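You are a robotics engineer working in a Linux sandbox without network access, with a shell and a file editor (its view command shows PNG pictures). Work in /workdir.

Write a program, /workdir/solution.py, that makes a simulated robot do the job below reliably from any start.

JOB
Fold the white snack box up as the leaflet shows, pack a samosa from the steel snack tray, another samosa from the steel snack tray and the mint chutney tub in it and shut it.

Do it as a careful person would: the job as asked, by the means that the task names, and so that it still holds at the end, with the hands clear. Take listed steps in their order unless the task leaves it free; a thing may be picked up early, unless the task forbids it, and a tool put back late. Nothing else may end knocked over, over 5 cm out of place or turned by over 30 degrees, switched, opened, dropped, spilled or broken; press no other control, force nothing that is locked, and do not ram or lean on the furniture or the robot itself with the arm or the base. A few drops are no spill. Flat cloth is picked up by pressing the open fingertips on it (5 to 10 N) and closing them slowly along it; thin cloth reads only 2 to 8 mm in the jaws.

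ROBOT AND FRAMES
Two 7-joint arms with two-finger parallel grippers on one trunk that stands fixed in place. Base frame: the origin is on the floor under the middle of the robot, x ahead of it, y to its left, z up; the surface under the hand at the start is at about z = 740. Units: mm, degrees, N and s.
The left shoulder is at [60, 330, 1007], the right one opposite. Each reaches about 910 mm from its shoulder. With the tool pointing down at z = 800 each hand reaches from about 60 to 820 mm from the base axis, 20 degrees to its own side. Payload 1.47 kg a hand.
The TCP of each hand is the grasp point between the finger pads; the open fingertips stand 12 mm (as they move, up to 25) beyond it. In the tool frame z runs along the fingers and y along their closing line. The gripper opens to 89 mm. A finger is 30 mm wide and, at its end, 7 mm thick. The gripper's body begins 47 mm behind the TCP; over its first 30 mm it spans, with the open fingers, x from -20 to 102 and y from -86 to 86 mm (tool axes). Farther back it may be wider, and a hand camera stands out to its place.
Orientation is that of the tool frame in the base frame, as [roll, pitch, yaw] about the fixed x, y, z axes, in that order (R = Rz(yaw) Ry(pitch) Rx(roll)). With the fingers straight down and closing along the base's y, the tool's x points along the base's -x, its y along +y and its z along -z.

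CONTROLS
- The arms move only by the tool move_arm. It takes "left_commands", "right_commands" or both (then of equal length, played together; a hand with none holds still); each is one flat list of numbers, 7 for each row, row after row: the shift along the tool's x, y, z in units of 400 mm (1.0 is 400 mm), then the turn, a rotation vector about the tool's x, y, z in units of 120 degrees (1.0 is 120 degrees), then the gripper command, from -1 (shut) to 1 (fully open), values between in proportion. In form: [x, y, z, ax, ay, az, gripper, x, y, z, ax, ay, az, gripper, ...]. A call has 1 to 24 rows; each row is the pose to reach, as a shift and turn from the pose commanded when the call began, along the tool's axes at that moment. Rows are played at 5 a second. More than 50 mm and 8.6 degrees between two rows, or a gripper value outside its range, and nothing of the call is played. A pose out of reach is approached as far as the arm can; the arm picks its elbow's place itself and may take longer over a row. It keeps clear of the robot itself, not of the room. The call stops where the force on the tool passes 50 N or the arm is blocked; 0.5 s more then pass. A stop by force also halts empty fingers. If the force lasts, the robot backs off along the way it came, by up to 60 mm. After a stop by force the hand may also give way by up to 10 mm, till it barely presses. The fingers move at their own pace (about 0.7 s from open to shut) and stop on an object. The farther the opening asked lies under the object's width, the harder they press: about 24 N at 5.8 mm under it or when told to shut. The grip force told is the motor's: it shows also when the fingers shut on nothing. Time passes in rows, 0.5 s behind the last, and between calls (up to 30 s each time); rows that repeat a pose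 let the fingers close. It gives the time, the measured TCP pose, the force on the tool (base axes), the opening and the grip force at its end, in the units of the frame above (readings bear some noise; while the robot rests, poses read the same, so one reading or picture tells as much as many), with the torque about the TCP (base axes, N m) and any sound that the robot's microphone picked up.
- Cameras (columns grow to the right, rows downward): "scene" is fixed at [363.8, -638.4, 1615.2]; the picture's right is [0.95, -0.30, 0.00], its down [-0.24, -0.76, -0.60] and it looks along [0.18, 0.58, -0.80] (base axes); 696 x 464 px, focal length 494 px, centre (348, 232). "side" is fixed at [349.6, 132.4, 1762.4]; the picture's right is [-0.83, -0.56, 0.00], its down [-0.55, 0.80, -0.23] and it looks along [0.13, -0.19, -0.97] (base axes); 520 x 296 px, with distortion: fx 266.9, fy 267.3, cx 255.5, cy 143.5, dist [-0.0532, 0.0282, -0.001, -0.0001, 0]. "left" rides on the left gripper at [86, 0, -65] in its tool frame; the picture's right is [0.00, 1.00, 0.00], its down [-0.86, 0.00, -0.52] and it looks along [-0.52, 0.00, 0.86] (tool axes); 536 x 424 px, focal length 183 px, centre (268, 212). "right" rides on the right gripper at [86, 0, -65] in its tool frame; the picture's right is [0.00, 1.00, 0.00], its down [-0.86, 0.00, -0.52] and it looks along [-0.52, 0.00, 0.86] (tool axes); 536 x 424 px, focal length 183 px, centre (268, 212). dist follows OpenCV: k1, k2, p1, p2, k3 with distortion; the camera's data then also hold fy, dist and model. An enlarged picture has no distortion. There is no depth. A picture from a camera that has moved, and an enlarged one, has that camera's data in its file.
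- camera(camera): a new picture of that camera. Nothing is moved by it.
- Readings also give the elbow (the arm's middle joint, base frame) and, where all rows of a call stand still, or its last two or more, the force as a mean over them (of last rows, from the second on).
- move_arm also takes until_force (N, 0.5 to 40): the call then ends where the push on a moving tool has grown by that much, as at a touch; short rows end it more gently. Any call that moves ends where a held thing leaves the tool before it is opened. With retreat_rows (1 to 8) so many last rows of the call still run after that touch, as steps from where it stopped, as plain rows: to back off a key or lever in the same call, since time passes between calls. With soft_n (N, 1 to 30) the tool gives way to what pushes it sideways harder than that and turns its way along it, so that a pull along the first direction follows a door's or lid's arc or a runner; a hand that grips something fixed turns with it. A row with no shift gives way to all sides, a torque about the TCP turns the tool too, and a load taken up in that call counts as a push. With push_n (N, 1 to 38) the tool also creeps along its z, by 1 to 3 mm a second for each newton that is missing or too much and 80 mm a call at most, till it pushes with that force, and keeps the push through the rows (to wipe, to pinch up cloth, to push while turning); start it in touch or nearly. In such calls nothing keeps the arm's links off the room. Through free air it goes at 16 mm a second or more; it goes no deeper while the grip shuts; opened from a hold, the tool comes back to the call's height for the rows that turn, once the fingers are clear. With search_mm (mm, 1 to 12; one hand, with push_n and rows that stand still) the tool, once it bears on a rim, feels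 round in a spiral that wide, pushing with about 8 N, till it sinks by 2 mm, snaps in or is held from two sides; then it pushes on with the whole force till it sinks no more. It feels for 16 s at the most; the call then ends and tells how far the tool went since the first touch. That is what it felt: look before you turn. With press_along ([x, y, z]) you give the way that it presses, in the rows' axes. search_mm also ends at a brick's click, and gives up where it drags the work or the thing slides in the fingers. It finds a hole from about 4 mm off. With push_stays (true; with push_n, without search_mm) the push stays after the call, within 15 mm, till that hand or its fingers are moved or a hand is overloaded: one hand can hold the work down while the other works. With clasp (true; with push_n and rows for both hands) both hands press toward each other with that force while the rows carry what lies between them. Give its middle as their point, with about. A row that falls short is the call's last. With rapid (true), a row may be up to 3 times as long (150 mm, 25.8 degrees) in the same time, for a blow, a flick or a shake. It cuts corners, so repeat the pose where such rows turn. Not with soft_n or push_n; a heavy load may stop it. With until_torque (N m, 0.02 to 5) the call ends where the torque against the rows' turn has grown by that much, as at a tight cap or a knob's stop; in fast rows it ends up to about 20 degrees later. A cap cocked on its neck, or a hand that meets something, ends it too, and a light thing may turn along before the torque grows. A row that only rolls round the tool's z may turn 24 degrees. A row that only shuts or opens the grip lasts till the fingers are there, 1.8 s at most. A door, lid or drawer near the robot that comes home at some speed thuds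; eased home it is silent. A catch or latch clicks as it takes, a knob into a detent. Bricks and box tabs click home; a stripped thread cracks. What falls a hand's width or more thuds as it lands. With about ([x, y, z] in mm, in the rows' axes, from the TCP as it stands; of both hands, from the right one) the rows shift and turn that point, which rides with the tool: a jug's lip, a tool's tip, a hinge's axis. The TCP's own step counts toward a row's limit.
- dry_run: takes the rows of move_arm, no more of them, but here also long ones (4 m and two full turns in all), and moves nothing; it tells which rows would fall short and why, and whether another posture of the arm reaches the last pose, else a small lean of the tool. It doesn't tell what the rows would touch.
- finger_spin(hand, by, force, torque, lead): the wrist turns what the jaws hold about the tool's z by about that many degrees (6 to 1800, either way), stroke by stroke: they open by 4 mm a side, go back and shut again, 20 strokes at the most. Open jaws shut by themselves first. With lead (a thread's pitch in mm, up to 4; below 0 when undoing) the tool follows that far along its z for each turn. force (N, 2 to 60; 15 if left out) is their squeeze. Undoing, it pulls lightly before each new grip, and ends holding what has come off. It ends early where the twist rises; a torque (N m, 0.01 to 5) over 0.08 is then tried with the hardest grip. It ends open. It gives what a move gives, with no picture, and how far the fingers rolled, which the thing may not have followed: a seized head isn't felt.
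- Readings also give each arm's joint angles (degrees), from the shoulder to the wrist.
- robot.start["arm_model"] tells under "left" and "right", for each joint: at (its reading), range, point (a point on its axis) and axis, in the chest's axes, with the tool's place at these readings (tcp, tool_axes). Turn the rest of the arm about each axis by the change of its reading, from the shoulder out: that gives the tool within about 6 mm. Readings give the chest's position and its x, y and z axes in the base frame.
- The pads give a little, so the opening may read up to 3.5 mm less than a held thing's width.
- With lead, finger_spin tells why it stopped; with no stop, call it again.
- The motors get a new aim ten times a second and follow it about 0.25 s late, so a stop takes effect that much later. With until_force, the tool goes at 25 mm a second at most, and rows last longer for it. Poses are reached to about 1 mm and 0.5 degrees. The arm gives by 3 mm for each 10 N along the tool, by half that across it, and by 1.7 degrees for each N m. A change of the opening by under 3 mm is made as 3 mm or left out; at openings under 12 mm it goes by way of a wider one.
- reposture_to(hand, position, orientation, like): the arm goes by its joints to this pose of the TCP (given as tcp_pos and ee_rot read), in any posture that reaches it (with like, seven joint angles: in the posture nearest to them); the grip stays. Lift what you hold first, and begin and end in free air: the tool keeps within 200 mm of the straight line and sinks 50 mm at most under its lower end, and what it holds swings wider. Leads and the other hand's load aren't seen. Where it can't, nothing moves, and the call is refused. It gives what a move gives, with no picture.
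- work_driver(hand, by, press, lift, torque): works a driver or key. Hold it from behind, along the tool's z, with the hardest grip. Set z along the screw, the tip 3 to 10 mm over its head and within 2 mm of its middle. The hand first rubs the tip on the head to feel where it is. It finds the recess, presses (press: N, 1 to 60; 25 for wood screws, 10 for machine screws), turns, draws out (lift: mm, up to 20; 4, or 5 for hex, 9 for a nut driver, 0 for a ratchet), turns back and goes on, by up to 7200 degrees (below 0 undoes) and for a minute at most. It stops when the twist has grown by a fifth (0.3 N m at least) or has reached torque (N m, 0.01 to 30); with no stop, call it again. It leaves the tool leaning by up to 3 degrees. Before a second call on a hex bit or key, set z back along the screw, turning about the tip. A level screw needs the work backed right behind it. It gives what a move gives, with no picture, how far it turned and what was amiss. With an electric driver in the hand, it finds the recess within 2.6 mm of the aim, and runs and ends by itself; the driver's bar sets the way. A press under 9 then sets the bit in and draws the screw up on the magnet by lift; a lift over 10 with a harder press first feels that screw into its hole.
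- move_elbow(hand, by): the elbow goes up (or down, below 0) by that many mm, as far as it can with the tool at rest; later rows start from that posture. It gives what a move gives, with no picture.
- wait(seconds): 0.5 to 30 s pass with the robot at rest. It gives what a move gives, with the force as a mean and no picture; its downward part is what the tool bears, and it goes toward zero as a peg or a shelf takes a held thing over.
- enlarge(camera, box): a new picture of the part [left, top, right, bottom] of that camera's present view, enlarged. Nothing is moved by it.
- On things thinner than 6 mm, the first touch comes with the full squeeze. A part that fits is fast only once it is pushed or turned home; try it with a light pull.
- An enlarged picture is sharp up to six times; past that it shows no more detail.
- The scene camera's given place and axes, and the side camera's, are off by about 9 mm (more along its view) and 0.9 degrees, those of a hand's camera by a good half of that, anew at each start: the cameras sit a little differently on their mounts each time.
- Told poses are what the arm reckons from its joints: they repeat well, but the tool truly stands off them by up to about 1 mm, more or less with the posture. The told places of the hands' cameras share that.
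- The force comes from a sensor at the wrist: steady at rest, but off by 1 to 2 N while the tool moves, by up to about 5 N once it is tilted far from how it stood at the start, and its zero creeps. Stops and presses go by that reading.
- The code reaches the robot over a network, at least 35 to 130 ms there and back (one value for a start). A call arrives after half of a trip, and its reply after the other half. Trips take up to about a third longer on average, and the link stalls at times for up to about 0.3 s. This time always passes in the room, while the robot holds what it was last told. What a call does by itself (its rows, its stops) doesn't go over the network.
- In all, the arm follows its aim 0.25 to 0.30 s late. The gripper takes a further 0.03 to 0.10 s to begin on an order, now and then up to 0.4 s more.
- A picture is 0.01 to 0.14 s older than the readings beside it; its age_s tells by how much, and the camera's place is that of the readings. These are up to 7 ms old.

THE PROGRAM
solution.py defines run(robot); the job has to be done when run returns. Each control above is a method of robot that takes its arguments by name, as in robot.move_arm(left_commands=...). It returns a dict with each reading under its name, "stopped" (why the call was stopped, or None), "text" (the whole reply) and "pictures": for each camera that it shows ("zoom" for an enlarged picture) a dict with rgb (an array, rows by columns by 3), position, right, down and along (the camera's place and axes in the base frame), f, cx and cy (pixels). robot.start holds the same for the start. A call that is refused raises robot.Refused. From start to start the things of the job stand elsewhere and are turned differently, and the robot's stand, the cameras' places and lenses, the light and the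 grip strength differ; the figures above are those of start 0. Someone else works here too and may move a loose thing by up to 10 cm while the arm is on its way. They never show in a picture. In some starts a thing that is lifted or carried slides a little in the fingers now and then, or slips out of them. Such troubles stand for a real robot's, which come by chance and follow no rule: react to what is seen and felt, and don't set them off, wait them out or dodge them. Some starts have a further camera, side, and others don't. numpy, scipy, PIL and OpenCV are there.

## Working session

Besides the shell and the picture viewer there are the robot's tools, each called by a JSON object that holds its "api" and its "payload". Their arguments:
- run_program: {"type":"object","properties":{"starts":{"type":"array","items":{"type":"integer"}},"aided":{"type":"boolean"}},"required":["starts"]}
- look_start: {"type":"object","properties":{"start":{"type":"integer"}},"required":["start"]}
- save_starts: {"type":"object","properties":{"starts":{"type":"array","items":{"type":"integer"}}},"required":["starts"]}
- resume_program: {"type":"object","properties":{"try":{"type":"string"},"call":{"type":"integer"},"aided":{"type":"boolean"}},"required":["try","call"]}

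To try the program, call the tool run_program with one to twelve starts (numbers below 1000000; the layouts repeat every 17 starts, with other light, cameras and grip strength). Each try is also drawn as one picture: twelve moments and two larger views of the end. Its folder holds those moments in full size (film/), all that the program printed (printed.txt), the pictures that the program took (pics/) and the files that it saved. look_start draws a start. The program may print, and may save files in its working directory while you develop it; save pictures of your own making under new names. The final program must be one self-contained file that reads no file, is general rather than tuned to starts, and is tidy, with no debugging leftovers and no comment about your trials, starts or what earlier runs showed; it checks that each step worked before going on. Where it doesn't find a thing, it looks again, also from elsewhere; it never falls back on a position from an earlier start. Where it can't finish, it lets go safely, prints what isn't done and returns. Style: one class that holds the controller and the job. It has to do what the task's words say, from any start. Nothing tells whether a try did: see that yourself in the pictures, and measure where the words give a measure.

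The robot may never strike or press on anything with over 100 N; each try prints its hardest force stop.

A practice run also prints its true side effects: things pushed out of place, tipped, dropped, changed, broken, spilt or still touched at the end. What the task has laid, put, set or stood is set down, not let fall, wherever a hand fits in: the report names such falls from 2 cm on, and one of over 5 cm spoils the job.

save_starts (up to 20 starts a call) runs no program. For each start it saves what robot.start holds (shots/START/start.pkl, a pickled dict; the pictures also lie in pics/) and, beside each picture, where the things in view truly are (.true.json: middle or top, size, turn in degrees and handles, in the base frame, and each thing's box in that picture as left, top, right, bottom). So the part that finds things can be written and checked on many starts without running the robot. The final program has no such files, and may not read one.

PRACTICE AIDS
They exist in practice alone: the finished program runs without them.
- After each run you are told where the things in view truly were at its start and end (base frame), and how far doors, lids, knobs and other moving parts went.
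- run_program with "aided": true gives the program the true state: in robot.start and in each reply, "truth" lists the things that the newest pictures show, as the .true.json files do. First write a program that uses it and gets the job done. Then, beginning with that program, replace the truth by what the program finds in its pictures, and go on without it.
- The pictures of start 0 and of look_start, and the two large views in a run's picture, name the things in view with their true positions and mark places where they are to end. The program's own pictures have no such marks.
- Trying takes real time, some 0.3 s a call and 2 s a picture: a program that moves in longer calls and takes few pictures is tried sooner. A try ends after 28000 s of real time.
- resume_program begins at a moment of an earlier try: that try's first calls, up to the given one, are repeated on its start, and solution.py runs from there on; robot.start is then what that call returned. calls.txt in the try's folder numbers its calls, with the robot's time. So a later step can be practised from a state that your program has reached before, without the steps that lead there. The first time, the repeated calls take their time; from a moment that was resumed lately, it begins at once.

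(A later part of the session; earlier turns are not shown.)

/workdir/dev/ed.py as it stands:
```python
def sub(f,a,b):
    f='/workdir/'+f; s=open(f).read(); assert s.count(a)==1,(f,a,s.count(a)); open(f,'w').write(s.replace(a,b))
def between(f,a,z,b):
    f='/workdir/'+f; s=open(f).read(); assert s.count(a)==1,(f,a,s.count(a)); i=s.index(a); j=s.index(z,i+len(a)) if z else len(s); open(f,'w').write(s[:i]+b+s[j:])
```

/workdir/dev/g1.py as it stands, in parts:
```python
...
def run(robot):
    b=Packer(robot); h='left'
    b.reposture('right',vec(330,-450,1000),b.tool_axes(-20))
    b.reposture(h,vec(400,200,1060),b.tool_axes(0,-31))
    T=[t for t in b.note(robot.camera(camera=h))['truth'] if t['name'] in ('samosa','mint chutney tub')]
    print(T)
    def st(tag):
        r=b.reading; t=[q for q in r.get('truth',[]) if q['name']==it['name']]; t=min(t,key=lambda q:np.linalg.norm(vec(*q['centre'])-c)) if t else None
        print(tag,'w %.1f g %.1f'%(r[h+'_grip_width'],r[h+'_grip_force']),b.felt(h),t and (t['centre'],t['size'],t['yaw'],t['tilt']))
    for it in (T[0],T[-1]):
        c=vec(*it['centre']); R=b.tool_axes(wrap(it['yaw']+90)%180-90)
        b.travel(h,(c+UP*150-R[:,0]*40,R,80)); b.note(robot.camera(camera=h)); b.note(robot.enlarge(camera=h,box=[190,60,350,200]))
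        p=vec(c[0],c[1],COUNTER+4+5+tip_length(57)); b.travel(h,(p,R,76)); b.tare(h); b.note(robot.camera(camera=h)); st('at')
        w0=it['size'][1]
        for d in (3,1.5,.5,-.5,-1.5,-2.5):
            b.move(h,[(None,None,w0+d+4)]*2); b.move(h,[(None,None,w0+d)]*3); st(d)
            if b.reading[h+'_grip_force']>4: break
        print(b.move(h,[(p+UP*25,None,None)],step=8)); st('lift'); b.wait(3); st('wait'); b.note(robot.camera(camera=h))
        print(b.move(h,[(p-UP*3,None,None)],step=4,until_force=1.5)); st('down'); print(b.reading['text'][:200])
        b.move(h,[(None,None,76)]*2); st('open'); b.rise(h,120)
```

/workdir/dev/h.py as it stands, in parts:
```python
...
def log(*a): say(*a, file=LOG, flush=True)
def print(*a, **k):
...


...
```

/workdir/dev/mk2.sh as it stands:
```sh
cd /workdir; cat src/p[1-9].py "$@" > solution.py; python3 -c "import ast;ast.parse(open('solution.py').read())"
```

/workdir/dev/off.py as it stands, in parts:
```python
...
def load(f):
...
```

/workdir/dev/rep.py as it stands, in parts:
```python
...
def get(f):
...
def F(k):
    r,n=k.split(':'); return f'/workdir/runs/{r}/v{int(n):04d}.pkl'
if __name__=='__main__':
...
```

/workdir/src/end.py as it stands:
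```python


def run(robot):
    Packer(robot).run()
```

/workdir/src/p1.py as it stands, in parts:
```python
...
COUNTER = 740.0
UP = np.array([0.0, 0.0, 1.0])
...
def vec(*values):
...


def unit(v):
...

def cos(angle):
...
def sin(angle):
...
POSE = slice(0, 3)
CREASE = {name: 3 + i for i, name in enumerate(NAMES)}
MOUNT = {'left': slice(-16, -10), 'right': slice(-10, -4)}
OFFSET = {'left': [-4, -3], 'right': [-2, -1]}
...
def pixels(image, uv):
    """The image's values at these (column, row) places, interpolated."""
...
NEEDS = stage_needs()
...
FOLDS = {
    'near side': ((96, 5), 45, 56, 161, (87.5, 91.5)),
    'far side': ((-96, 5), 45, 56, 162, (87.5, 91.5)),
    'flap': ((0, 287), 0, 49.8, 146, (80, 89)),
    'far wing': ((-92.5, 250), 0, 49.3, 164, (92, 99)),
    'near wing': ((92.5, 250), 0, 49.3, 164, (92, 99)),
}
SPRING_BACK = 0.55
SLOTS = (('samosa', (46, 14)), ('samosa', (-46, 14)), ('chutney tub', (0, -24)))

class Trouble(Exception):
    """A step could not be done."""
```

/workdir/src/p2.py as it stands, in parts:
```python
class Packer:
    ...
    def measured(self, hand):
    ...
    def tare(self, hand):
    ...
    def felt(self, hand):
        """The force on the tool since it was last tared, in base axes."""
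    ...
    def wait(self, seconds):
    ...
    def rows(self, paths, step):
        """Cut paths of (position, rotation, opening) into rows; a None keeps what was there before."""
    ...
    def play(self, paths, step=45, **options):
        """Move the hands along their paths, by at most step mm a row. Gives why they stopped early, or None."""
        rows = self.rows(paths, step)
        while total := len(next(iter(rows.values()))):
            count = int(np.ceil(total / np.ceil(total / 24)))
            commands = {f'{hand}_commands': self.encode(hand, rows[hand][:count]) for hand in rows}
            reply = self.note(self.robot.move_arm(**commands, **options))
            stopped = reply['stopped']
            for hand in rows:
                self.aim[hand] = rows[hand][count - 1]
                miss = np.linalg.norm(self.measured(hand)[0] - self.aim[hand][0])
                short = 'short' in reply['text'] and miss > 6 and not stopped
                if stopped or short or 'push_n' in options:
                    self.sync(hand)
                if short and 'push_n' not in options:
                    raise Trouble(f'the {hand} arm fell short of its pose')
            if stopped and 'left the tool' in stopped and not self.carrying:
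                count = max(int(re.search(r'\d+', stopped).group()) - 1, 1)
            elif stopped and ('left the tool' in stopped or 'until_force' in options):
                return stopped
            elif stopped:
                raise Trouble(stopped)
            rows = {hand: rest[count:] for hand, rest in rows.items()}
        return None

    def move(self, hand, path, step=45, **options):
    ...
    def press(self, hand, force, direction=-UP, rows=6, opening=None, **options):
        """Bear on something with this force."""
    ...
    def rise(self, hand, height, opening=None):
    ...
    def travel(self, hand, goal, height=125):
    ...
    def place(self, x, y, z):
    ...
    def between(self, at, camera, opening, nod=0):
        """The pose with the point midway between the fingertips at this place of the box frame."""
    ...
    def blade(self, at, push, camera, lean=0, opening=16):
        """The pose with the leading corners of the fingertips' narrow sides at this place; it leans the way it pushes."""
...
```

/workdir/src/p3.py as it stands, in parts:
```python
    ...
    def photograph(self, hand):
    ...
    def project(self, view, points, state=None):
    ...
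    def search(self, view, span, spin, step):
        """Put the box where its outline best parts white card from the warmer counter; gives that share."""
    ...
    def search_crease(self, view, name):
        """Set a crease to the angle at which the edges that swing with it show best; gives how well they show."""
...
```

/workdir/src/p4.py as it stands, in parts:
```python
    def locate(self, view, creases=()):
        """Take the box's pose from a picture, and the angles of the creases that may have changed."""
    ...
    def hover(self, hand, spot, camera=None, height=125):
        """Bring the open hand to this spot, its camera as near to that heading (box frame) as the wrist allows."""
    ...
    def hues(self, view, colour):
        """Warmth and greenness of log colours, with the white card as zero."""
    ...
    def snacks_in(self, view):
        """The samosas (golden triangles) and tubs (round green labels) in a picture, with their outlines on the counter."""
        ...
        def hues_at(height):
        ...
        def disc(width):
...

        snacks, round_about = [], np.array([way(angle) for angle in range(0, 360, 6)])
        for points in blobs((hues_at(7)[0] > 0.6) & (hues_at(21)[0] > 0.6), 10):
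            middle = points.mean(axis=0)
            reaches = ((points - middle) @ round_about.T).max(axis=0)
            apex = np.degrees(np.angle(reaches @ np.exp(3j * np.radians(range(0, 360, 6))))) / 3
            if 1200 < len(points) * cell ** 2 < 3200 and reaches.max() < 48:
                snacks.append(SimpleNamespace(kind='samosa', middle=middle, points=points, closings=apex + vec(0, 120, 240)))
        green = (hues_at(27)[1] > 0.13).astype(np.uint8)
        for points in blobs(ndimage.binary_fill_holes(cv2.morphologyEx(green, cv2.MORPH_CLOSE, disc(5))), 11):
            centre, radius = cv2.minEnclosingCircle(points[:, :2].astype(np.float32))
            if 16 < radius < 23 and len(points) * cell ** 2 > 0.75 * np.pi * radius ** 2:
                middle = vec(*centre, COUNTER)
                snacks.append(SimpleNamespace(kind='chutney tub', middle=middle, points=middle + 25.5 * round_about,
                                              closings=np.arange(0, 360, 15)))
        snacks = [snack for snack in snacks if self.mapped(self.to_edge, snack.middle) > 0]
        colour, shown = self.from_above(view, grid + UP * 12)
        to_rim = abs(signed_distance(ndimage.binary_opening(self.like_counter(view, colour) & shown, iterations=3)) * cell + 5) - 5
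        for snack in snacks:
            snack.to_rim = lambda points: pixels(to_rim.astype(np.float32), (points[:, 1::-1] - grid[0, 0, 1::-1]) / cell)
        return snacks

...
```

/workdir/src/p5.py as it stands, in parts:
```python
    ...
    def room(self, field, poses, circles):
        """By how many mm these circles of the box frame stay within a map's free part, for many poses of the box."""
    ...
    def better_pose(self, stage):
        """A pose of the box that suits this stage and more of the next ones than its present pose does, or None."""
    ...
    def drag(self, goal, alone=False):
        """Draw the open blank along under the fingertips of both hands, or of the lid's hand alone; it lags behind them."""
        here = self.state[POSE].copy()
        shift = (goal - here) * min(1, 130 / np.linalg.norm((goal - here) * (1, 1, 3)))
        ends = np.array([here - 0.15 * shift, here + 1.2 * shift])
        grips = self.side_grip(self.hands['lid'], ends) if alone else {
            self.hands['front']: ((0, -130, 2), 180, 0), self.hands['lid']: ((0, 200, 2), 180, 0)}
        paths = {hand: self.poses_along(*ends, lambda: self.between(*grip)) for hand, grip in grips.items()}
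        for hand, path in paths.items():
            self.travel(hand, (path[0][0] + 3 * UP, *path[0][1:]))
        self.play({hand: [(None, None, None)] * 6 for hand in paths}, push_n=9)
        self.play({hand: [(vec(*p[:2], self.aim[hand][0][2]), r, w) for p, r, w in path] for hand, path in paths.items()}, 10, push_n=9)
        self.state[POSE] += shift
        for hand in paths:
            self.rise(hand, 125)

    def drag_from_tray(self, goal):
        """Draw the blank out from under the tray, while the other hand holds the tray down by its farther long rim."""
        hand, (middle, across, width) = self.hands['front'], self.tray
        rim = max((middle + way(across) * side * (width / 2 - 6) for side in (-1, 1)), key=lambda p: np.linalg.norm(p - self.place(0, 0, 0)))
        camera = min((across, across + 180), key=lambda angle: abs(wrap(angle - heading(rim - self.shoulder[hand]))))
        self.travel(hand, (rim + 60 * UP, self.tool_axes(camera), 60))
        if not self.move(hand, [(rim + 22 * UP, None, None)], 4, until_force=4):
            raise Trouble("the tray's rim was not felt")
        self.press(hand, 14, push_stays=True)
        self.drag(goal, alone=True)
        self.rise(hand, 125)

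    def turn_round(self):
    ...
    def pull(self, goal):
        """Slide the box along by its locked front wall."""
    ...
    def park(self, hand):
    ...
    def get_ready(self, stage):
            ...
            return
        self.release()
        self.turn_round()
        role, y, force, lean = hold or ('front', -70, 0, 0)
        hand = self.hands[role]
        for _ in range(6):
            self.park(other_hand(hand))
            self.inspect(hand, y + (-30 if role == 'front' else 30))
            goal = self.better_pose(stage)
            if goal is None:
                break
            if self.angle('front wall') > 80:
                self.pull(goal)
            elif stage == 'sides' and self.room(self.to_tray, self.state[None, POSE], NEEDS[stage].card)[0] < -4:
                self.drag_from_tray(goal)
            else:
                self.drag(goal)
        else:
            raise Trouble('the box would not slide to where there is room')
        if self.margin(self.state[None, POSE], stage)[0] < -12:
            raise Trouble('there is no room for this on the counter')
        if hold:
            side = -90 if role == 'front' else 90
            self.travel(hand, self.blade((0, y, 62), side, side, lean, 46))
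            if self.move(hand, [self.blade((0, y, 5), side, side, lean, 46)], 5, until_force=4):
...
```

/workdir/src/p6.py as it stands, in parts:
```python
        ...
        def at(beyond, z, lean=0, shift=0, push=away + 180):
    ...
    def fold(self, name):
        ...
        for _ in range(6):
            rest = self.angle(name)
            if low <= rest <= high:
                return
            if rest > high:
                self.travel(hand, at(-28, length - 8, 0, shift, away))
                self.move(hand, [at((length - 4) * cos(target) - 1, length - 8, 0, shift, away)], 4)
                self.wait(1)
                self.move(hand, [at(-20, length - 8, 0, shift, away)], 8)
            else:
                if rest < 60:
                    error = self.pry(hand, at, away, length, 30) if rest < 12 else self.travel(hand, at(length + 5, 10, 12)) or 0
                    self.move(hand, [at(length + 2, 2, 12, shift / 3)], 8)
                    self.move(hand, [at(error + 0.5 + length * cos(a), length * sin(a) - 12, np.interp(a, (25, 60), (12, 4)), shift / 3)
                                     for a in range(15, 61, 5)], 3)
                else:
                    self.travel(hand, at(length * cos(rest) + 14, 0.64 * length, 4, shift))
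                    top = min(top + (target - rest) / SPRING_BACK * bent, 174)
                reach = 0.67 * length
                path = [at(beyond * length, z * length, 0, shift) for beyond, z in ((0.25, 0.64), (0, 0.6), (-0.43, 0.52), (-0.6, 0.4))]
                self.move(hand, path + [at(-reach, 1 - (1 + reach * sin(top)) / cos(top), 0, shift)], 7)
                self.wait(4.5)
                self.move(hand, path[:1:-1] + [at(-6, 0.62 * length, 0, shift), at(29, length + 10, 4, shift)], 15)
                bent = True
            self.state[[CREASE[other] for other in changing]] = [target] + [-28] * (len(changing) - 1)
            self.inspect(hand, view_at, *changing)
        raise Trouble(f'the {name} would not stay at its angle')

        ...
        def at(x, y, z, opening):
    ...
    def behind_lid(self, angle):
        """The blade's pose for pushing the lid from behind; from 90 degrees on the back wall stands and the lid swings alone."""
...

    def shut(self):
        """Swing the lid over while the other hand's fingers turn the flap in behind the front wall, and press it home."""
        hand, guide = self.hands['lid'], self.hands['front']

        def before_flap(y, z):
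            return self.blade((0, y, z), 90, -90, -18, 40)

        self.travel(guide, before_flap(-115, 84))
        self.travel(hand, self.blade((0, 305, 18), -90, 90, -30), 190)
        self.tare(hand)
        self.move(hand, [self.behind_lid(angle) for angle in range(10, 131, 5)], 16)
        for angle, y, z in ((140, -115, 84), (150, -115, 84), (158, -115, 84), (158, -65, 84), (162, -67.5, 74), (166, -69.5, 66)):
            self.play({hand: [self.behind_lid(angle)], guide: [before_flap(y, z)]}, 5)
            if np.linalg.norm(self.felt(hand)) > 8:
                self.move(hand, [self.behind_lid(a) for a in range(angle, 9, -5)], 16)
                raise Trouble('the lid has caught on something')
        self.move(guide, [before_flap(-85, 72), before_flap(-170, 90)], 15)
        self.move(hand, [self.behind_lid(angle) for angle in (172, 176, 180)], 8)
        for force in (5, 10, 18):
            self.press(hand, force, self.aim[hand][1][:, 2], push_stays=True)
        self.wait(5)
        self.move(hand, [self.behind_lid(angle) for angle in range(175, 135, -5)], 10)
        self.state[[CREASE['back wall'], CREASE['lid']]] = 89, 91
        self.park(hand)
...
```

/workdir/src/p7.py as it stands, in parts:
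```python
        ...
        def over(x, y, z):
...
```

View /workdir/v/a.png

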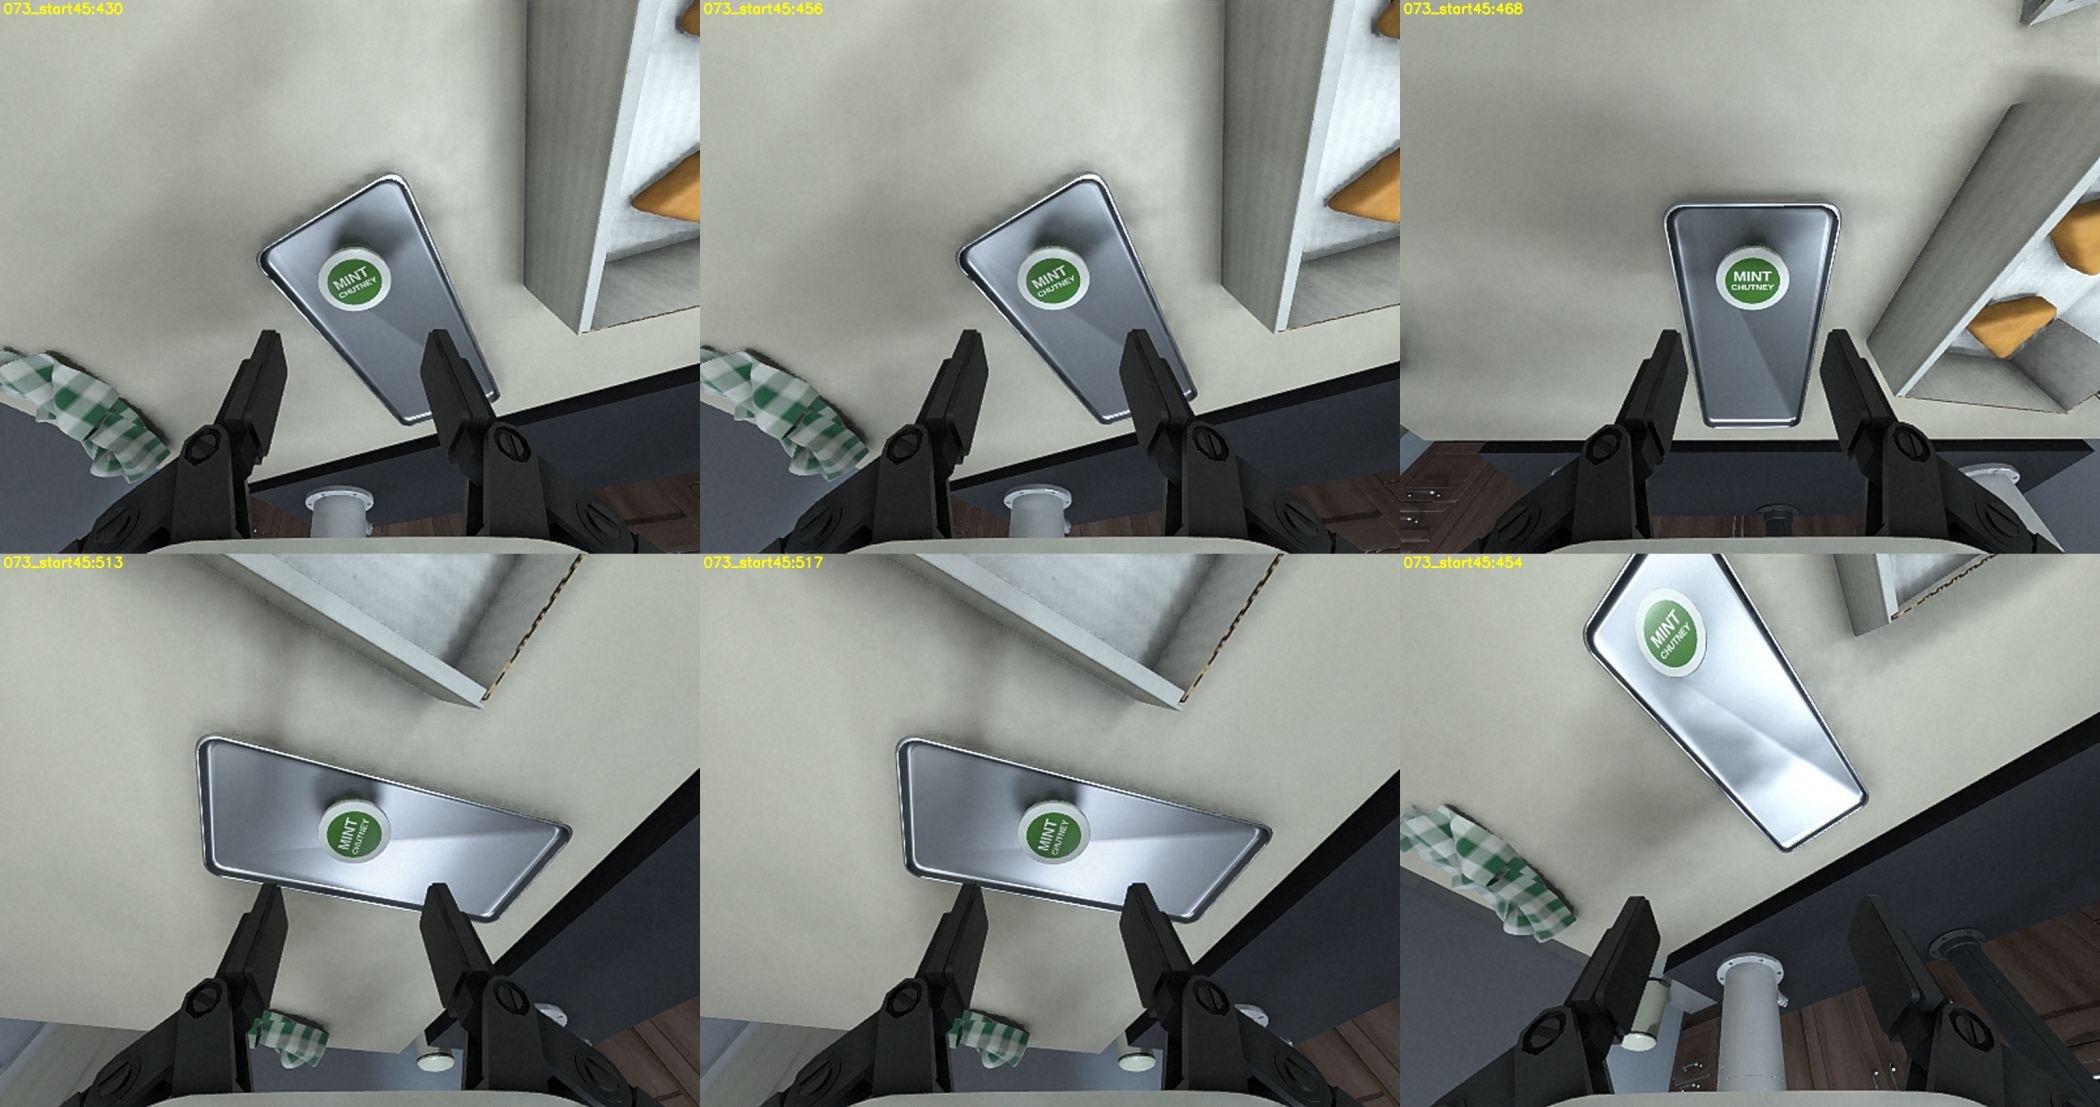

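```bash
cd /workdir; sh dev/mk2.sh src/end.py; cd dev; cat off.py | head -30; cat > t6.py <<'E'
from rep import *
ims=[]
for k in sys.argv[1:]:
    b,view,d=get(F(k))
    eye = b.eye(view)[0]; cell = (eye[2] - COUNTER) / 230
    steps = np.arange(-280, 281) * cell
    grid = np.dstack(np.meshgrid(eye[0] + steps, eye[1] + steps, COUNTER, indexing='ij'))
    uv = b.project(view, grid + UP * 27); col=pixels(view.log, uv); g=b.hues(view,col)[1]
    t=[t for t in d['things'] if 'tub' in t['name']][0]['centre']
    i,j=((np.array(t[:2])-grid[0,0,:2])/cell).round().astype(int); r=int(32/cell)
    m=(g>0.13).astype(np.uint8); w=2*int(5/cell/2)+1
    c=cv2.morphologyEx(m,cv2.MORPH_CLOSE,cv2.getStructuringElement(2,(w,w))); f=ndimage.binary_fill_holes(c)
    print(k,cell,w)
    ims.append(np.vstack([cv2.resize(np.dstack([x]*3)[i-r:i+r,j-r:j+r].astype(np.float32),(160,160),interpolation=0) for x in (np.clip(g*500,0,255),m*255,c*255,f*255)]))
cv2.imwrite('/workdir/v/a.png',np.hstack(ims))
E
python3 t6.py 073_start45:430 073_start45:456 073_start45:468 073_start45:513 073_start45:517 073_start45:454
```

```text
import sys,json,glob,time,cv2,numpy as np
np.set_printoptions(precision=2,suppress=True,linewidth=200)
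src=open('/workdir/src/p1.py').read()+open('/workdir/src/p2.py').read()+''.join(open(f).read() for f in sorted(glob.glob('/workdir/src/p[3-9].py')))
exec(src)
def load(f):
    c=json.load(open(f[:-4]+'.json')); c['rgb']=cv2.imread(f)[...,::-1].copy(); return c
class Off(Packer):
    def __init__(s): s.state=np.zeros(STATE_SIZE); s.handedness=1; s.carrying=None; s.shoulder={'left':vec(60,330,1007),'right':vec(60,-330,1007)}
    def measured(s,h): return s.tcps[h]
    def view(s,f):
        c=load(f); h='left' if 'left' in f.split('/')[-1] else 'right'
        y=np.array(c['right']); x=-0.856*np.array(c['down'])-0.517*np.array(c['along']); R=np.column_stack([x,y,np.cross(x,y)])
        s.tcps={k:(np.array(c['position'])-R@[86,0,-65],R) if k==h else (vec(0,0,3000),R) for k in HANDS}
        return s.prepare(h,c)
    def draw(s,v,k=2):
        im=cv2.resize(v.rgb[...,::-1].astype(np.uint8),None,fx=k,fy=k,interpolation=cv2.INTER_CUBIC)
        im[cv2.resize(v.clear,None,fx=k,fy=k)<.5]//=2
        e=s.edges_in(v,s.state); r=s.response(v,e,vec(-.75,0,.75)).max(axis=1)
        for p,d,q in zip(e.uv,e.dark,r):
            cv2.circle(im,tuple(int(x) for x in np.round(((p+.5)*k-.5)*8)),10,((255,0,0) if d else (0,160,0)) if q>.6 else (0,0,255),-1,cv2.LINE_AA,3)
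        return im
073_start45:430 0.7210344405837784 7
073_start45:456 0.7261849088836866 7
073_start45:468 0.7178318579684727 7
073_start45:513 0.7205344611742738 7
073_start45:517 0.7201267730889156 7
073_start45:454 1.0812952639869942 5[ WARN:0@0.570] global loadsave.cpp:1063 imwrite_ Unsupported depth image for selected encoder is fallbacked to CV_8U.
```

View /workdir/v/a.png

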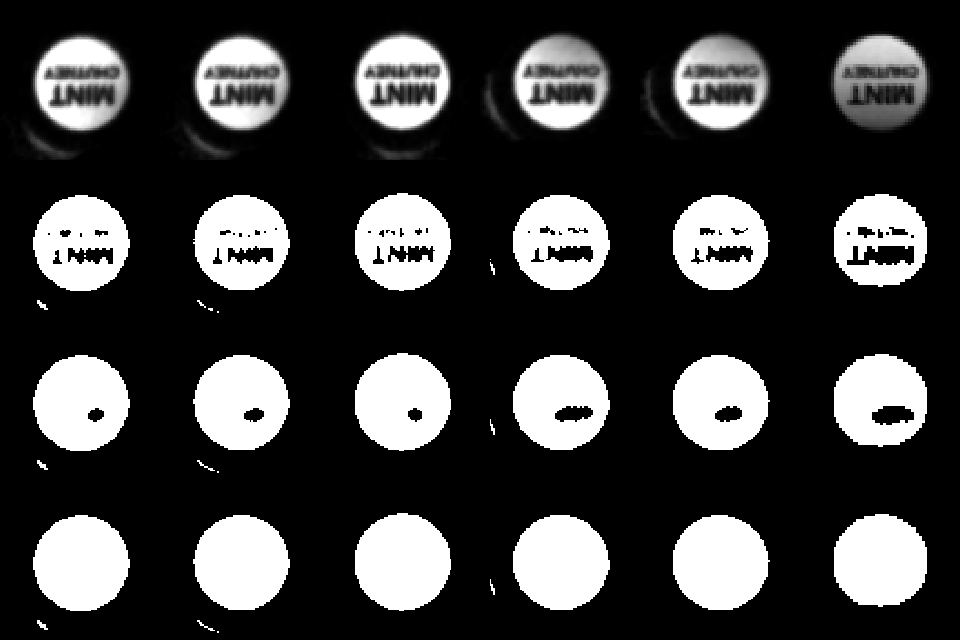

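```bash
cd /workdir/dev; cat > t7.py <<'E'
from rep import *
import re
tot={}
for run in sorted(sum((glob.glob('/workdir/runs/'+p) for p in sys.argv[1:]),[])):
    try: ck=pickle.load(open(run+'/ck_packing.pkl','rb'))
    except Exception: continue
    for l in open(run+'/trace.txt'):
        if 'pack' in l and 'camera' in l and 'carry' not in l:
            n=int(l.split()[0]); b,view,d=get(f'{run}/v{n:04d}.pkl'); b.to_edge=ck['to_edge']
            sn=b.snacks_in(view); T=[t for t in d['things'] if t['name'] in('samosa','mint chutney tub')]
            out=[]
            for t in T:
                c=np.array(t['centre']); uv=b.project(view,c[None])[0]; kind=t['name'].replace('mint ','')
                if not(40<uv[0]<496 and 40<uv[1]<300): continue
                e=min([np.linalg.norm((s.middle-c)[:2]) for s in sn if s.kind==kind],default=99)
                tot.setdefault(kind,[]).append(e)
                if e>8: out.append(f'{kind} miss {e:.0f} at {uv.round()}')
            for s in sn:
                if min([np.linalg.norm((s.middle-t['centre'])[:2]) for t in T],default=99)>15: out.append(f'false {s.kind} {s.middle.round()}')
            if out: print(os.path.basename(run),n,l.split()[2][-25:],out)
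for k,v in tot.items(): v=np.array(v); print(k,len(v),(v>8).sum(),np.median(v),v[v<8].max())
E
python3 t7.py '073_*' 2>&1 | cut -c1-170
```

```text
073_start34 291 pack>look_down>photograph ['samosa miss 92 at [107. 240.]', 'samosa miss 8 at [ 82. 197.]', 'chutney tub miss 99 at [120. 274.]']
073_start34 293 _for>look_down>photograph ['samosa miss 9 at [273. 140.]', 'samosa miss 9 at [318.  70.]', 'chutney tub miss 99 at [231. 189.]']
073_start34 295 pack>reach_for>photograph ['samosa miss 9 at [278. 210.]', 'samosa miss 9 at [325. 130.]']
073_start34 297 pack>reach_for>photograph ['samosa miss 80 at [308. 252.]', 'chutney tub miss 99 at [211. 114.]']
073_start34 308 pack>look_down>photograph ['samosa miss 8 at [306. 143.]', 'samosa miss 9 at [ 81. 198.]', 'chutney tub miss 99 at [119. 276.]']
073_start34 310 _for>look_down>photograph ['samosa miss 9 at [318.  70.]', 'chutney tub miss 99 at [231. 189.]']
073_start34 312 pack>reach_for>photograph ['samosa miss 9 at [265. 202.]']
073_start34 323 pack>look_down>photograph ['samosa miss 9 at [305. 144.]', 'samosa miss 9 at [239. 104.]', 'chutney tub miss 99 at [118. 276.]']
073_start34 325 _for>look_down>photograph ['chutney tub miss 99 at [232. 189.]']
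073_start34 329 pack>reach_for>photograph ['chutney tub miss 99 at [269. 206.]']
073_start34 331 _for>look_down>photograph ['samosa miss 8 at [305. 143.]', 'samosa miss 9 at [240. 104.]', 'chutney tub miss 99 at [119. 275.]']
073_start34 333 _for>look_down>photograph ['samosa miss 99 at [482. 259.]', 'samosa miss 99 at [490. 223.]']
073_start34 358 pack>look_down>photograph ['samosa miss 8 at [304. 144.]', 'samosa miss 9 at [239. 104.]']
073_start36 277 pack>look_down>photograph ['samosa miss 99 at [134. 274.]', 'samosa miss 99 at [174. 294.]']
073_start36 281 pack>reach_for>photograph ['chutney tub miss 99 at [373. 208.]']
073_start36 298 pack>look_down>photograph ['samosa miss 372 at [133. 272.]']
073_start36 302 pack>reach_for>photograph ['samosa miss 8 at [264. 212.]']
073_start36 317 pack>reach_for>photograph ['chutney tub miss 99 at [264. 211.]']
073_start36 321 pack>reach_for>photograph ['chutney tub miss 99 at [263. 210.]']
073_start36 323 _for>look_down>photograph ['samosa miss 8 at [241. 104.]']
073_start36 327 pack>reach_for>photograph ['chutney tub miss 99 at [264. 211.]']
073_start36 331 pack>reach_for>photograph ['chutney tub miss 99 at [263. 211.]']
073_start36 358 pack>look_down>photograph ['samosa miss 8 at [239. 107.]']
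073_start41 249 pack>look_down>photograph ['samosa miss 99 at [ 60. 231.]', 'samosa miss 99 at [115. 258.]']
073_start41 253 pack>reach_for>photograph ['samosa miss 9 at [174. 201.]']
073_start41 264 pack>look_down>photograph ['samosa miss 9 at [300. 146.]', 'samosa miss 399 at [ 59. 234.]']
073_start41 266 _for>look_down>photograph ['samosa miss 8 at [259. 135.]']
073_start41 268 pack>reach_for>photograph ['samosa miss 8 at [263. 208.]', 'chutney tub miss 99 at [206. 117.]']
073_start41 279 pack>look_down>photograph ['samosa miss 9 at [300. 147.]', 'samosa miss 8 at [233. 102.]']
073_start41 307 pack>look_down>photograph ['samosa miss 9 at [300. 147.]']
073_start44 389 pack>look_down>photograph ['samosa miss 99 at [119. 268.]', 'samosa miss 99 at [ 94. 234.]']
073_start44 393 pack>reach_for>photograph ['samosa miss 8 at [283. 198.]']
073_start44 404 pack>look_down>photograph ['samosa miss 374 at [ 94. 235.]']
073_start44 419 pack>look_down>photograph ['samosa miss 8 at [256.  88.]']
073_start44 446 pack>look_down>photograph ['samosa miss 9 at [254.  90.]']
073_start45 422 pack>reach_for>photograph ['chutney tub miss 99 at [269. 210.]']
073_start45 426 pack>reach_for>photograph ['chutney tub miss 99 at [270. 210.]']
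073_start45 430 pack>reach_for>photograph ['chutney tub miss 99 at [271. 211.]']
073_start45 434 pack>reach_for>photograph ['chutney tub miss 99 at [269. 210.]']
073_start45 442 pack>reach_for>photograph ['chutney tub miss 99 at [271. 210.]']
073_start45 456 pack>reach_for>photograph ['chutney tub miss 99 at [270. 210.]']
073_start45 460 pack>reach_for>photograph ['chutney tub miss 99 at [270. 210.]']
073_start45 464 pack>reach_for>photograph ['chutney tub miss 99 at [270. 211.]']
073_start45 468 pack>reach_for>photograph ['samosa miss 99 at [455. 248.]']
073_start45 513 pack>reach_for>photograph ['chutney tub miss 99 at [271. 209.]']
073_start45 541 pack>look_down>photograph ['samosa miss 8 at [297. 161.]']
073_start47 280 pack>look_down>photograph ['samosa miss 99 at [135. 277.]', 'chutney tub miss 99 at [113. 242.]']
073_start47 295 pack>look_down>photograph ['samosa miss 397 at [135. 277.]', 'chutney tub miss 99 at [112. 243.]']
073_start47 310 pack>look_down>photograph ['chutney tub miss 99 at [113. 242.]']
073_start47 339 pack>look_down>photograph ['samosa miss 8 at [246.  86.]']
samosa 110 46 7.785017633766145 7.986214079846489
chutney tub 84 27 1.224718438819048 2.2052122752420735
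```

```bash
cd /workdir/dev; cat >> t6.py <<'E'
ims=[]
for k in sys.argv[1:]:
    b,view,d=get(F(k))
    eye = b.eye(view)[0]; cell = (eye[2] - COUNTER) / 230
    steps = np.arange(-280, 281) * cell
    grid = np.dstack(np.meshgrid(eye[0] + steps, eye[1] + steps, COUNTER, indexing='ij'))
    uv = b.project(view, grid + UP * 27); col=pixels(view.log, uv); g=b.hues(view,col)[1]*np.all((uv > 0) & (uv < view.log.shape[1::-1]), axis=2)
    m=(g>0.13).astype(np.uint8); w=2*int(5/cell/2)+1
    c=cv2.morphologyEx(m,cv2.MORPH_CLOSE,cv2.getStructuringElement(2,(w,w))); f=ndimage.binary_fill_holes(c)
    ims.append(np.dstack([f*120+m*135]*3).astype(np.uint8))
cv2.imwrite('/workdir/v/a.png',cv2.resize(np.hstack(ims),None,fx=.6,fy=.6))
E
python3 t6.py 073_start45:430 073_start34:293 073_start34:329 073_start36:317
```

```text
073_start45:430 0.7210344405837784 7
073_start34:293 1.1148353499504977 5
073_start34:329 0.758377619803027 7
073_start36:317 0.7093137985417965 7[ WARN:0@0.425] global loadsave.cpp:1063 imwrite_ Unsupported depth image for selected encoder is fallbacked to CV_8U.
```

View /workdir/v/a.png

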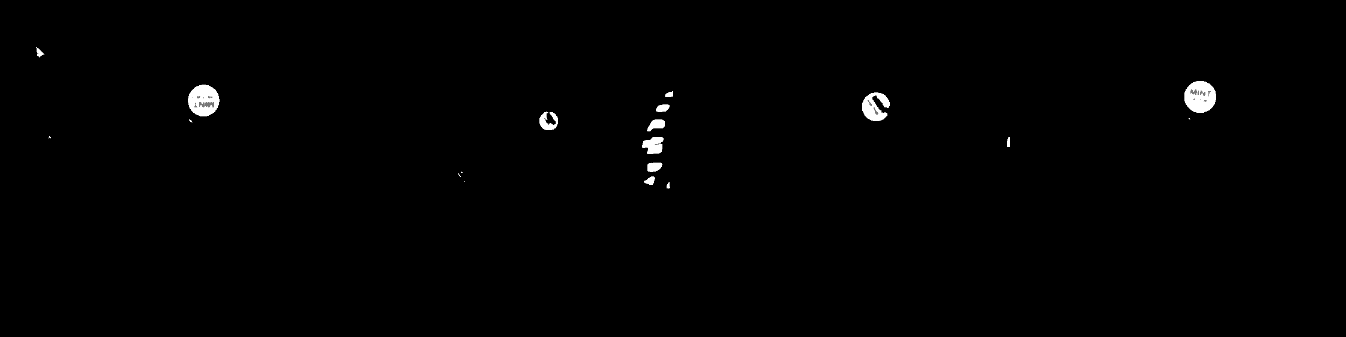

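```bash
cd /workdir/dev; cat > e1.py <<'E'
from ed import *
between('src/p4.py',"        green = (hues_at(27)[1] > 0.13)","        snacks = [snack for snack in snacks if self.mapped",
'''        green = cv2.morphologyEx((hues_at(27)[1] > 0.11).astype(np.uint8), cv2.MORPH_CLOSE, disc(6))
        for outline in cv2.findContours(cv2.morphologyEx(green, cv2.MORPH_OPEN, disc(3)), cv2.RETR_EXTERNAL, cv2.CHAIN_APPROX_SIMPLE)[0]:
            hull = cv2.convexHull(outline)
            moments = cv2.moments(hull)
            if 16 < np.sqrt(moments['m00'] / np.pi) * cell < 23:
                centre = vec(moments['m10'], moments['m01']) / moments['m00']
                if moments['m00'] > 0.78 * np.pi * np.sum((hull - centre) ** 2, axis=2).max():
                    middle = grid[0, 0] + vec(*centre[::-1], 0) * cell
                    snacks.append(SimpleNamespace(kind='chutney tub', middle=middle, points=middle + 25.5 * round_about,
                                                  closings=np.arange(0, 360, 15)))
''')
sub('src/p2.py','''                count = max(int(re.search(r'\\d+', stopped).group()) - 1, 1)
            elif stopped and (''','''                played = min(int(re.search(r'\\d+', stopped).group()), total - 1)
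                return self.play({hand: rest[played:] for hand, rest in rows.items()}, step, **options)
            if stopped and (''')
sub('src/p2.py','''            elif stopped:
''','''            if stopped:
''')
sub('src/p6.py','''                self.move(hand, path + [at(-reach, 1 - (1 + reach * sin(top)) / cos(top), 0, shift)], 7)
                self.wait(4.5)
''','''                deepest = at(-reach, 1 - (1 + reach * sin(top)) / cos(top), 0, shift)
                self.move(hand, path + [deepest], 7)
                self.wait(3)
                for _ in range(4):
                    held_off = self.measured(hand)[0][2] - deepest[0][2]
                    if held_off > 1:
                        self.move(hand, [(self.aim[hand][0] - UP * min(held_off / 2, 2.5), None, None)], 1)
                    self.wait(1.5)
                    if held_off <= 1:
                        break
''')
sub('src/p6.py','''                self.move(hand, [at(-20, length - 8, 0, shift, away)], 8)
''','''                self.move(hand, [at(-20, length - 8, 0, shift, away)], 8)
                low = FOLDS[name][4][0] - 2
''')
sub('src/p6.py',"(target - rest) / SPRING_BACK * bent","(target - rest) * 1.3 * bent")
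sub('src/p1.py',"SPRING_BACK = 0.55\n","")
sub('src/p1.py',"45, 56, 161, (87.5, 91.5)","45, 56, 159.5, (86, 92)")
sub('src/p1.py',"45, 56, 162, (87.5, 91.5)","45, 56, 159.5, (86, 92)")
between('src/p5.py',"    def drag_from_tray(self, goal):","        rim = ",'''    def drag_from_tray(self, depth):
        """Draw the blank straight out from under the tray, while the other hand holds the tray down by its farther long rim."""
        hand, (middle, across, width) = self.hands['front'], self.tray
''')
sub('src/p5.py',"        self.drag(goal, alone=True)\n        self.rise(hand, 125)\n","        self.drag(self.state[POSE] + unit(middle - rim) * (depth + 12), alone=True)\n        self.rise(hand, 125)\n")
sub('src/p5.py','''            goal = self.better_pose(stage)
            if goal is None:
                break
            if self.angle('front wall') > 80:
                self.pull(goal)
            elif stage == 'sides' and self.room(self.to_tray, self.state[None, POSE], NEEDS[stage].card)[0] < -4:
                self.drag_from_tray(goal)
            else:
''','''            under_tray = -self.room(self.to_tray, self.state[None, POSE], NEEDS[stage].card)[0]
            if stage == 'sides' and under_tray > 4:
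                self.drag_from_tray(under_tray)
            elif (goal := self.better_pose(stage)) is None:
                break
            elif self.angle('front wall') > 80:
                self.pull(goal)
            else:
''')
sub('src/p5.py','''        self.play({hand: [(None, None, None)] * 6 for hand in paths}, push_n=9)
''','''        force = 14 if alone else 9
        self.play({hand: [(None, None, None)] * 6 for hand in paths}, push_n=force)
''')
sub('src/p5.py',"for hand, path in paths.items()}, 10, push_n=9)","for hand, path in paths.items()}, 10, push_n=force)")
between('src/p6.py',"    def shut(self):",None,'''    def swing_lid(self):
        """Swing the lid over. The other hand's fingers first keep the box from sliding, then turn the flap in behind the front wall."""
        hand, guide = self.hands['lid'], self.hands['front']

        def in_front(y, z):
            return self.blade((0, y, z), 90, -90, -18, 40)

        self.travel(guide, in_front(-100, 40))
        self.move(guide, [in_front(-81, 40)], 8)
        self.travel(hand, self.blade((0, 305, 18), -90, 90, -30), 190)
        self.tare(hand)
        self.move(hand, [self.behind_lid(angle) for angle in range(10, 146, 5)], 16)
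        self.move(guide, [in_front(-115, 42), in_front(-115, 84)], 20)
        self.state[LID] = 48, 42
        for angle, y, z in ((150, -115, 84), (158, -115, 84), (158, -65, 84), (162, -67.5, 74), (166, -69.5, 66)):
            self.play({hand: [self.behind_lid(angle)], guide: [in_front(y, z)]}, 5)
            if np.linalg.norm(self.felt(hand)) > 10:
                self.move(hand, [self.behind_lid(a) for a in range(angle, 9, -5)], 16)
                raise Trouble('the lid has caught on something')
        self.move(guide, [in_front(-85, 72), in_front(-170, 90)], 15)

    def shut(self):
        """Bring the lid down, press it home and see that it stays there."""
        hand, guide = self.hands['lid'], self.hands['front']
        self.swing_lid()
        for forces in ((5, 10, 18), (5, 12, 24)):
            self.move(hand, [self.behind_lid(angle) for angle in (172, 176, 180)], 8)
            for force in forces:
                self.press(hand, force, self.aim[hand][1][:, 2], push_stays=True)
            self.wait(5)
            self.move(hand, [self.behind_lid(angle) for angle in range(175, 135, -5)], 10)
            self.park(hand)
            self.wait(8)
            self.hover(guide, self.place(0, -130, 190), -90)
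            view = self.photograph(guide)
            self.state[LID] = 89, 91
            if not self.locate(view) or self.search_crease(view, 'lid') < 45 or self.state[LID].sum() < 160:
                break
            if self.state[LID].sum() > 175:
                return
            self.park(guide)
            self.travel(hand, self.behind_lid(150), 150)
        self.state[LID] = 48, 42
        raise Trouble('the lid has sprung open')
''')
sub('src/p1.py',"MOUNT = {","LID = [CREASE['back wall'], CREASE['lid']]\nMOUNT = {")
E
python3 e1.py; sed -i 's/if e>8: out/if e>(14 if kind=="samosa" else 4): out/; s/(v>8).sum(),np.median(v),v\[v<8\].max()/(v>14).sum(),np.median(v),v[v<14].max()/' t7.py; python3 t7.py '073_*' '070_*' 2>&1 | cut -c1-150 | grep -v "pack>look_down.*samosa miss"
```

```text
070_start12 254 _for>look_down>photograph ['chutney tub miss 99 at [348. 124.]']
070_start12 270 _for>look_down>photograph ['chutney tub miss 99 at [348. 122.]']
070_start12 284 pack>look_down>photograph ['chutney tub miss 99 at [ 99. 223.]']
070_start12 286 _for>look_down>photograph ['chutney tub miss 99 at [348. 123.]']
070_start13 343 pack>look_down>photograph ['chutney tub miss 99 at [108. 233.]']
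070_start15 262 pack>look_down>photograph ['chutney tub miss 99 at [ 49. 225.]']
070_start15 280 pack>look_down>photograph ['chutney tub miss 99 at [ 50. 225.]']
070_start15 296 pack>look_down>photograph ['chutney tub miss 99 at [ 48. 226.]']
070_start16 279 pack>look_down>photograph ['chutney tub miss 99 at [118. 247.]']
070_start16 295 pack>look_down>photograph ['chutney tub miss 99 at [119. 250.]']
070_start6 276 _for>look_down>photograph ['samosa miss 381 at [476. 241.]']
070_start6 278 pack>reach_for>photograph ['samosa miss 99 at [277. 197.]']
070_start6 282 pack>reach_for>photograph ['samosa miss 99 at [276. 197.]']
070_start6 286 _for>look_down>photograph ['samosa miss 382 at [454. 278.]']
070_start6 302 _for>look_down>photograph ['samosa miss 99 at [473. 241.]']
070_start6 308 _for>look_down>photograph ['samosa miss 99 at [454. 277.]', 'samosa miss 99 at [475. 238.]']
070_start6 329 _for>look_down>photograph ['samosa miss 99 at [474. 242.]']
070_start6 335 _for>look_down>photograph ['samosa miss 99 at [454. 277.]', 'samosa miss 99 at [475. 238.]']
073_start34 297 pack>reach_for>photograph ['samosa miss 80 at [308. 252.]']
073_start34 308 pack>look_down>photograph ['chutney tub miss 99 at [119. 276.]']
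073_start34 323 pack>look_down>photograph ['chutney tub miss 99 at [118. 276.]']
073_start34 331 _for>look_down>photograph ['chutney tub miss 99 at [119. 275.]']
073_start34 333 _for>look_down>photograph ['samosa miss 99 at [482. 259.]', 'samosa miss 99 at [490. 223.]']
073_start45 468 pack>reach_for>photograph ['samosa miss 99 at [455. 248.]']
073_start47 310 pack>look_down>photograph ['chutney tub miss 99 at [113. 242.]']
samosa 249 42 7.701865643790883 12.649912847198499
chutney tub 151 22 0.8853236135175426 3.943254243519055
```

```bash
cd /workdir/dev; python3 rep.py raw 3 070_start12:254 070_start6:278 073_start34:297
```

```text
(no output)
```

View /workdir/v/a.png

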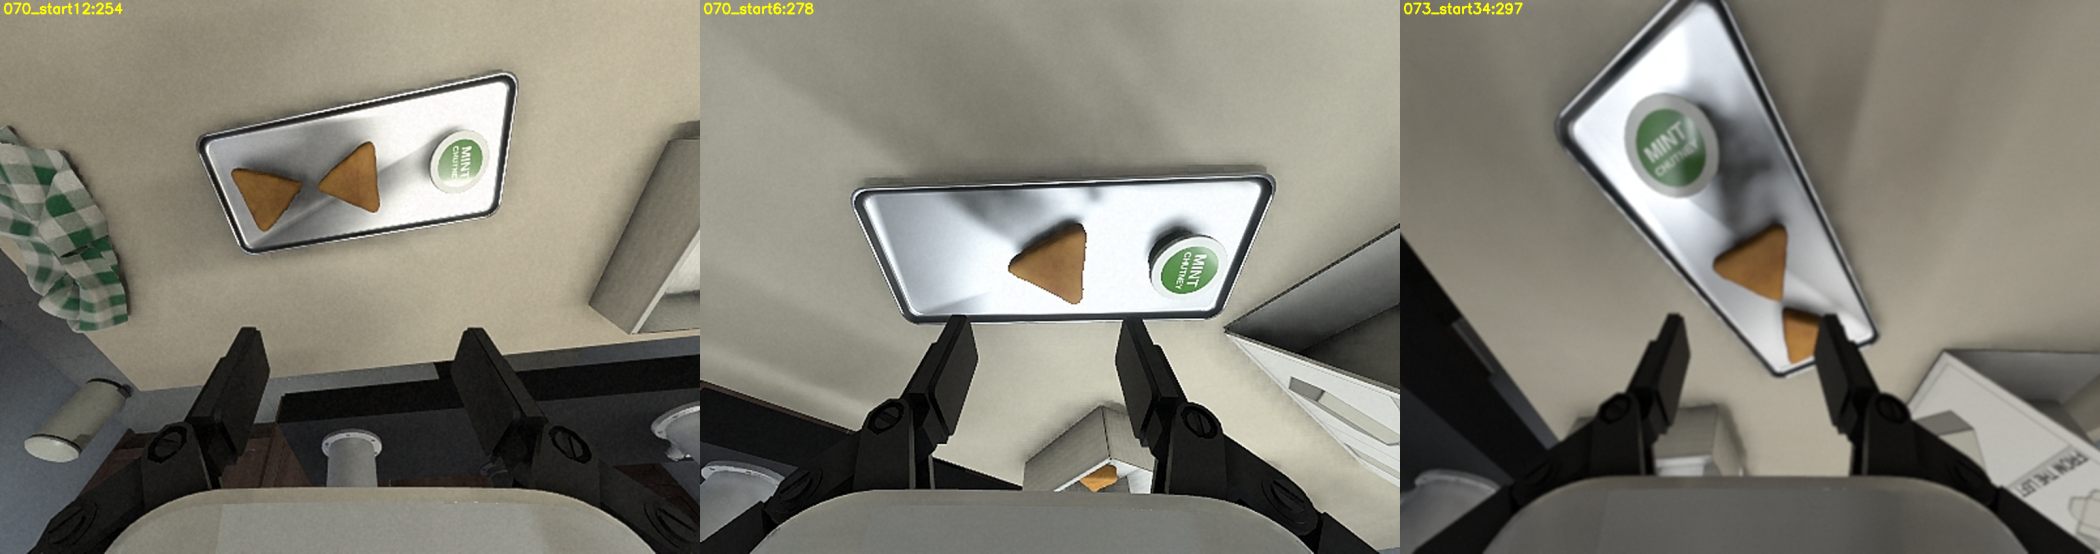

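```bash
cd /workdir/dev; cat > t8.py <<'E'
from rep import *
ims=[]
for k in sys.argv[1:]:
    b,view,d=get(F(k)); w,g=b.hues(view,view.log); print(k,b.hues(view,b.tint[view.hand][1]))
    ims.append(np.vstack([cv2.applyColorMap(np.clip(x,0,255).astype(np.uint8)[40:280,100:460],cv2.COLORMAP_TURBO) for x in (w*200,g*800)]))
cv2.imwrite('/workdir/v/a.png',np.hstack(ims))
E
python3 t8.py 070_start12:254 070_start6:278 073_start34:297 073_start34:293
```

```text
070_start12:254 (np.float64(0.10779762268066406), np.float64(0.017385005950927734))
070_start6:278 (np.float64(0.101470947265625), np.float64(0.018174171447753906))
073_start34:297 (np.float64(0.1092371940612793), np.float64(0.01586747169494629))
073_start34:293 (np.float64(0.1092371940612793), np.float64(0.01586747169494629))
```

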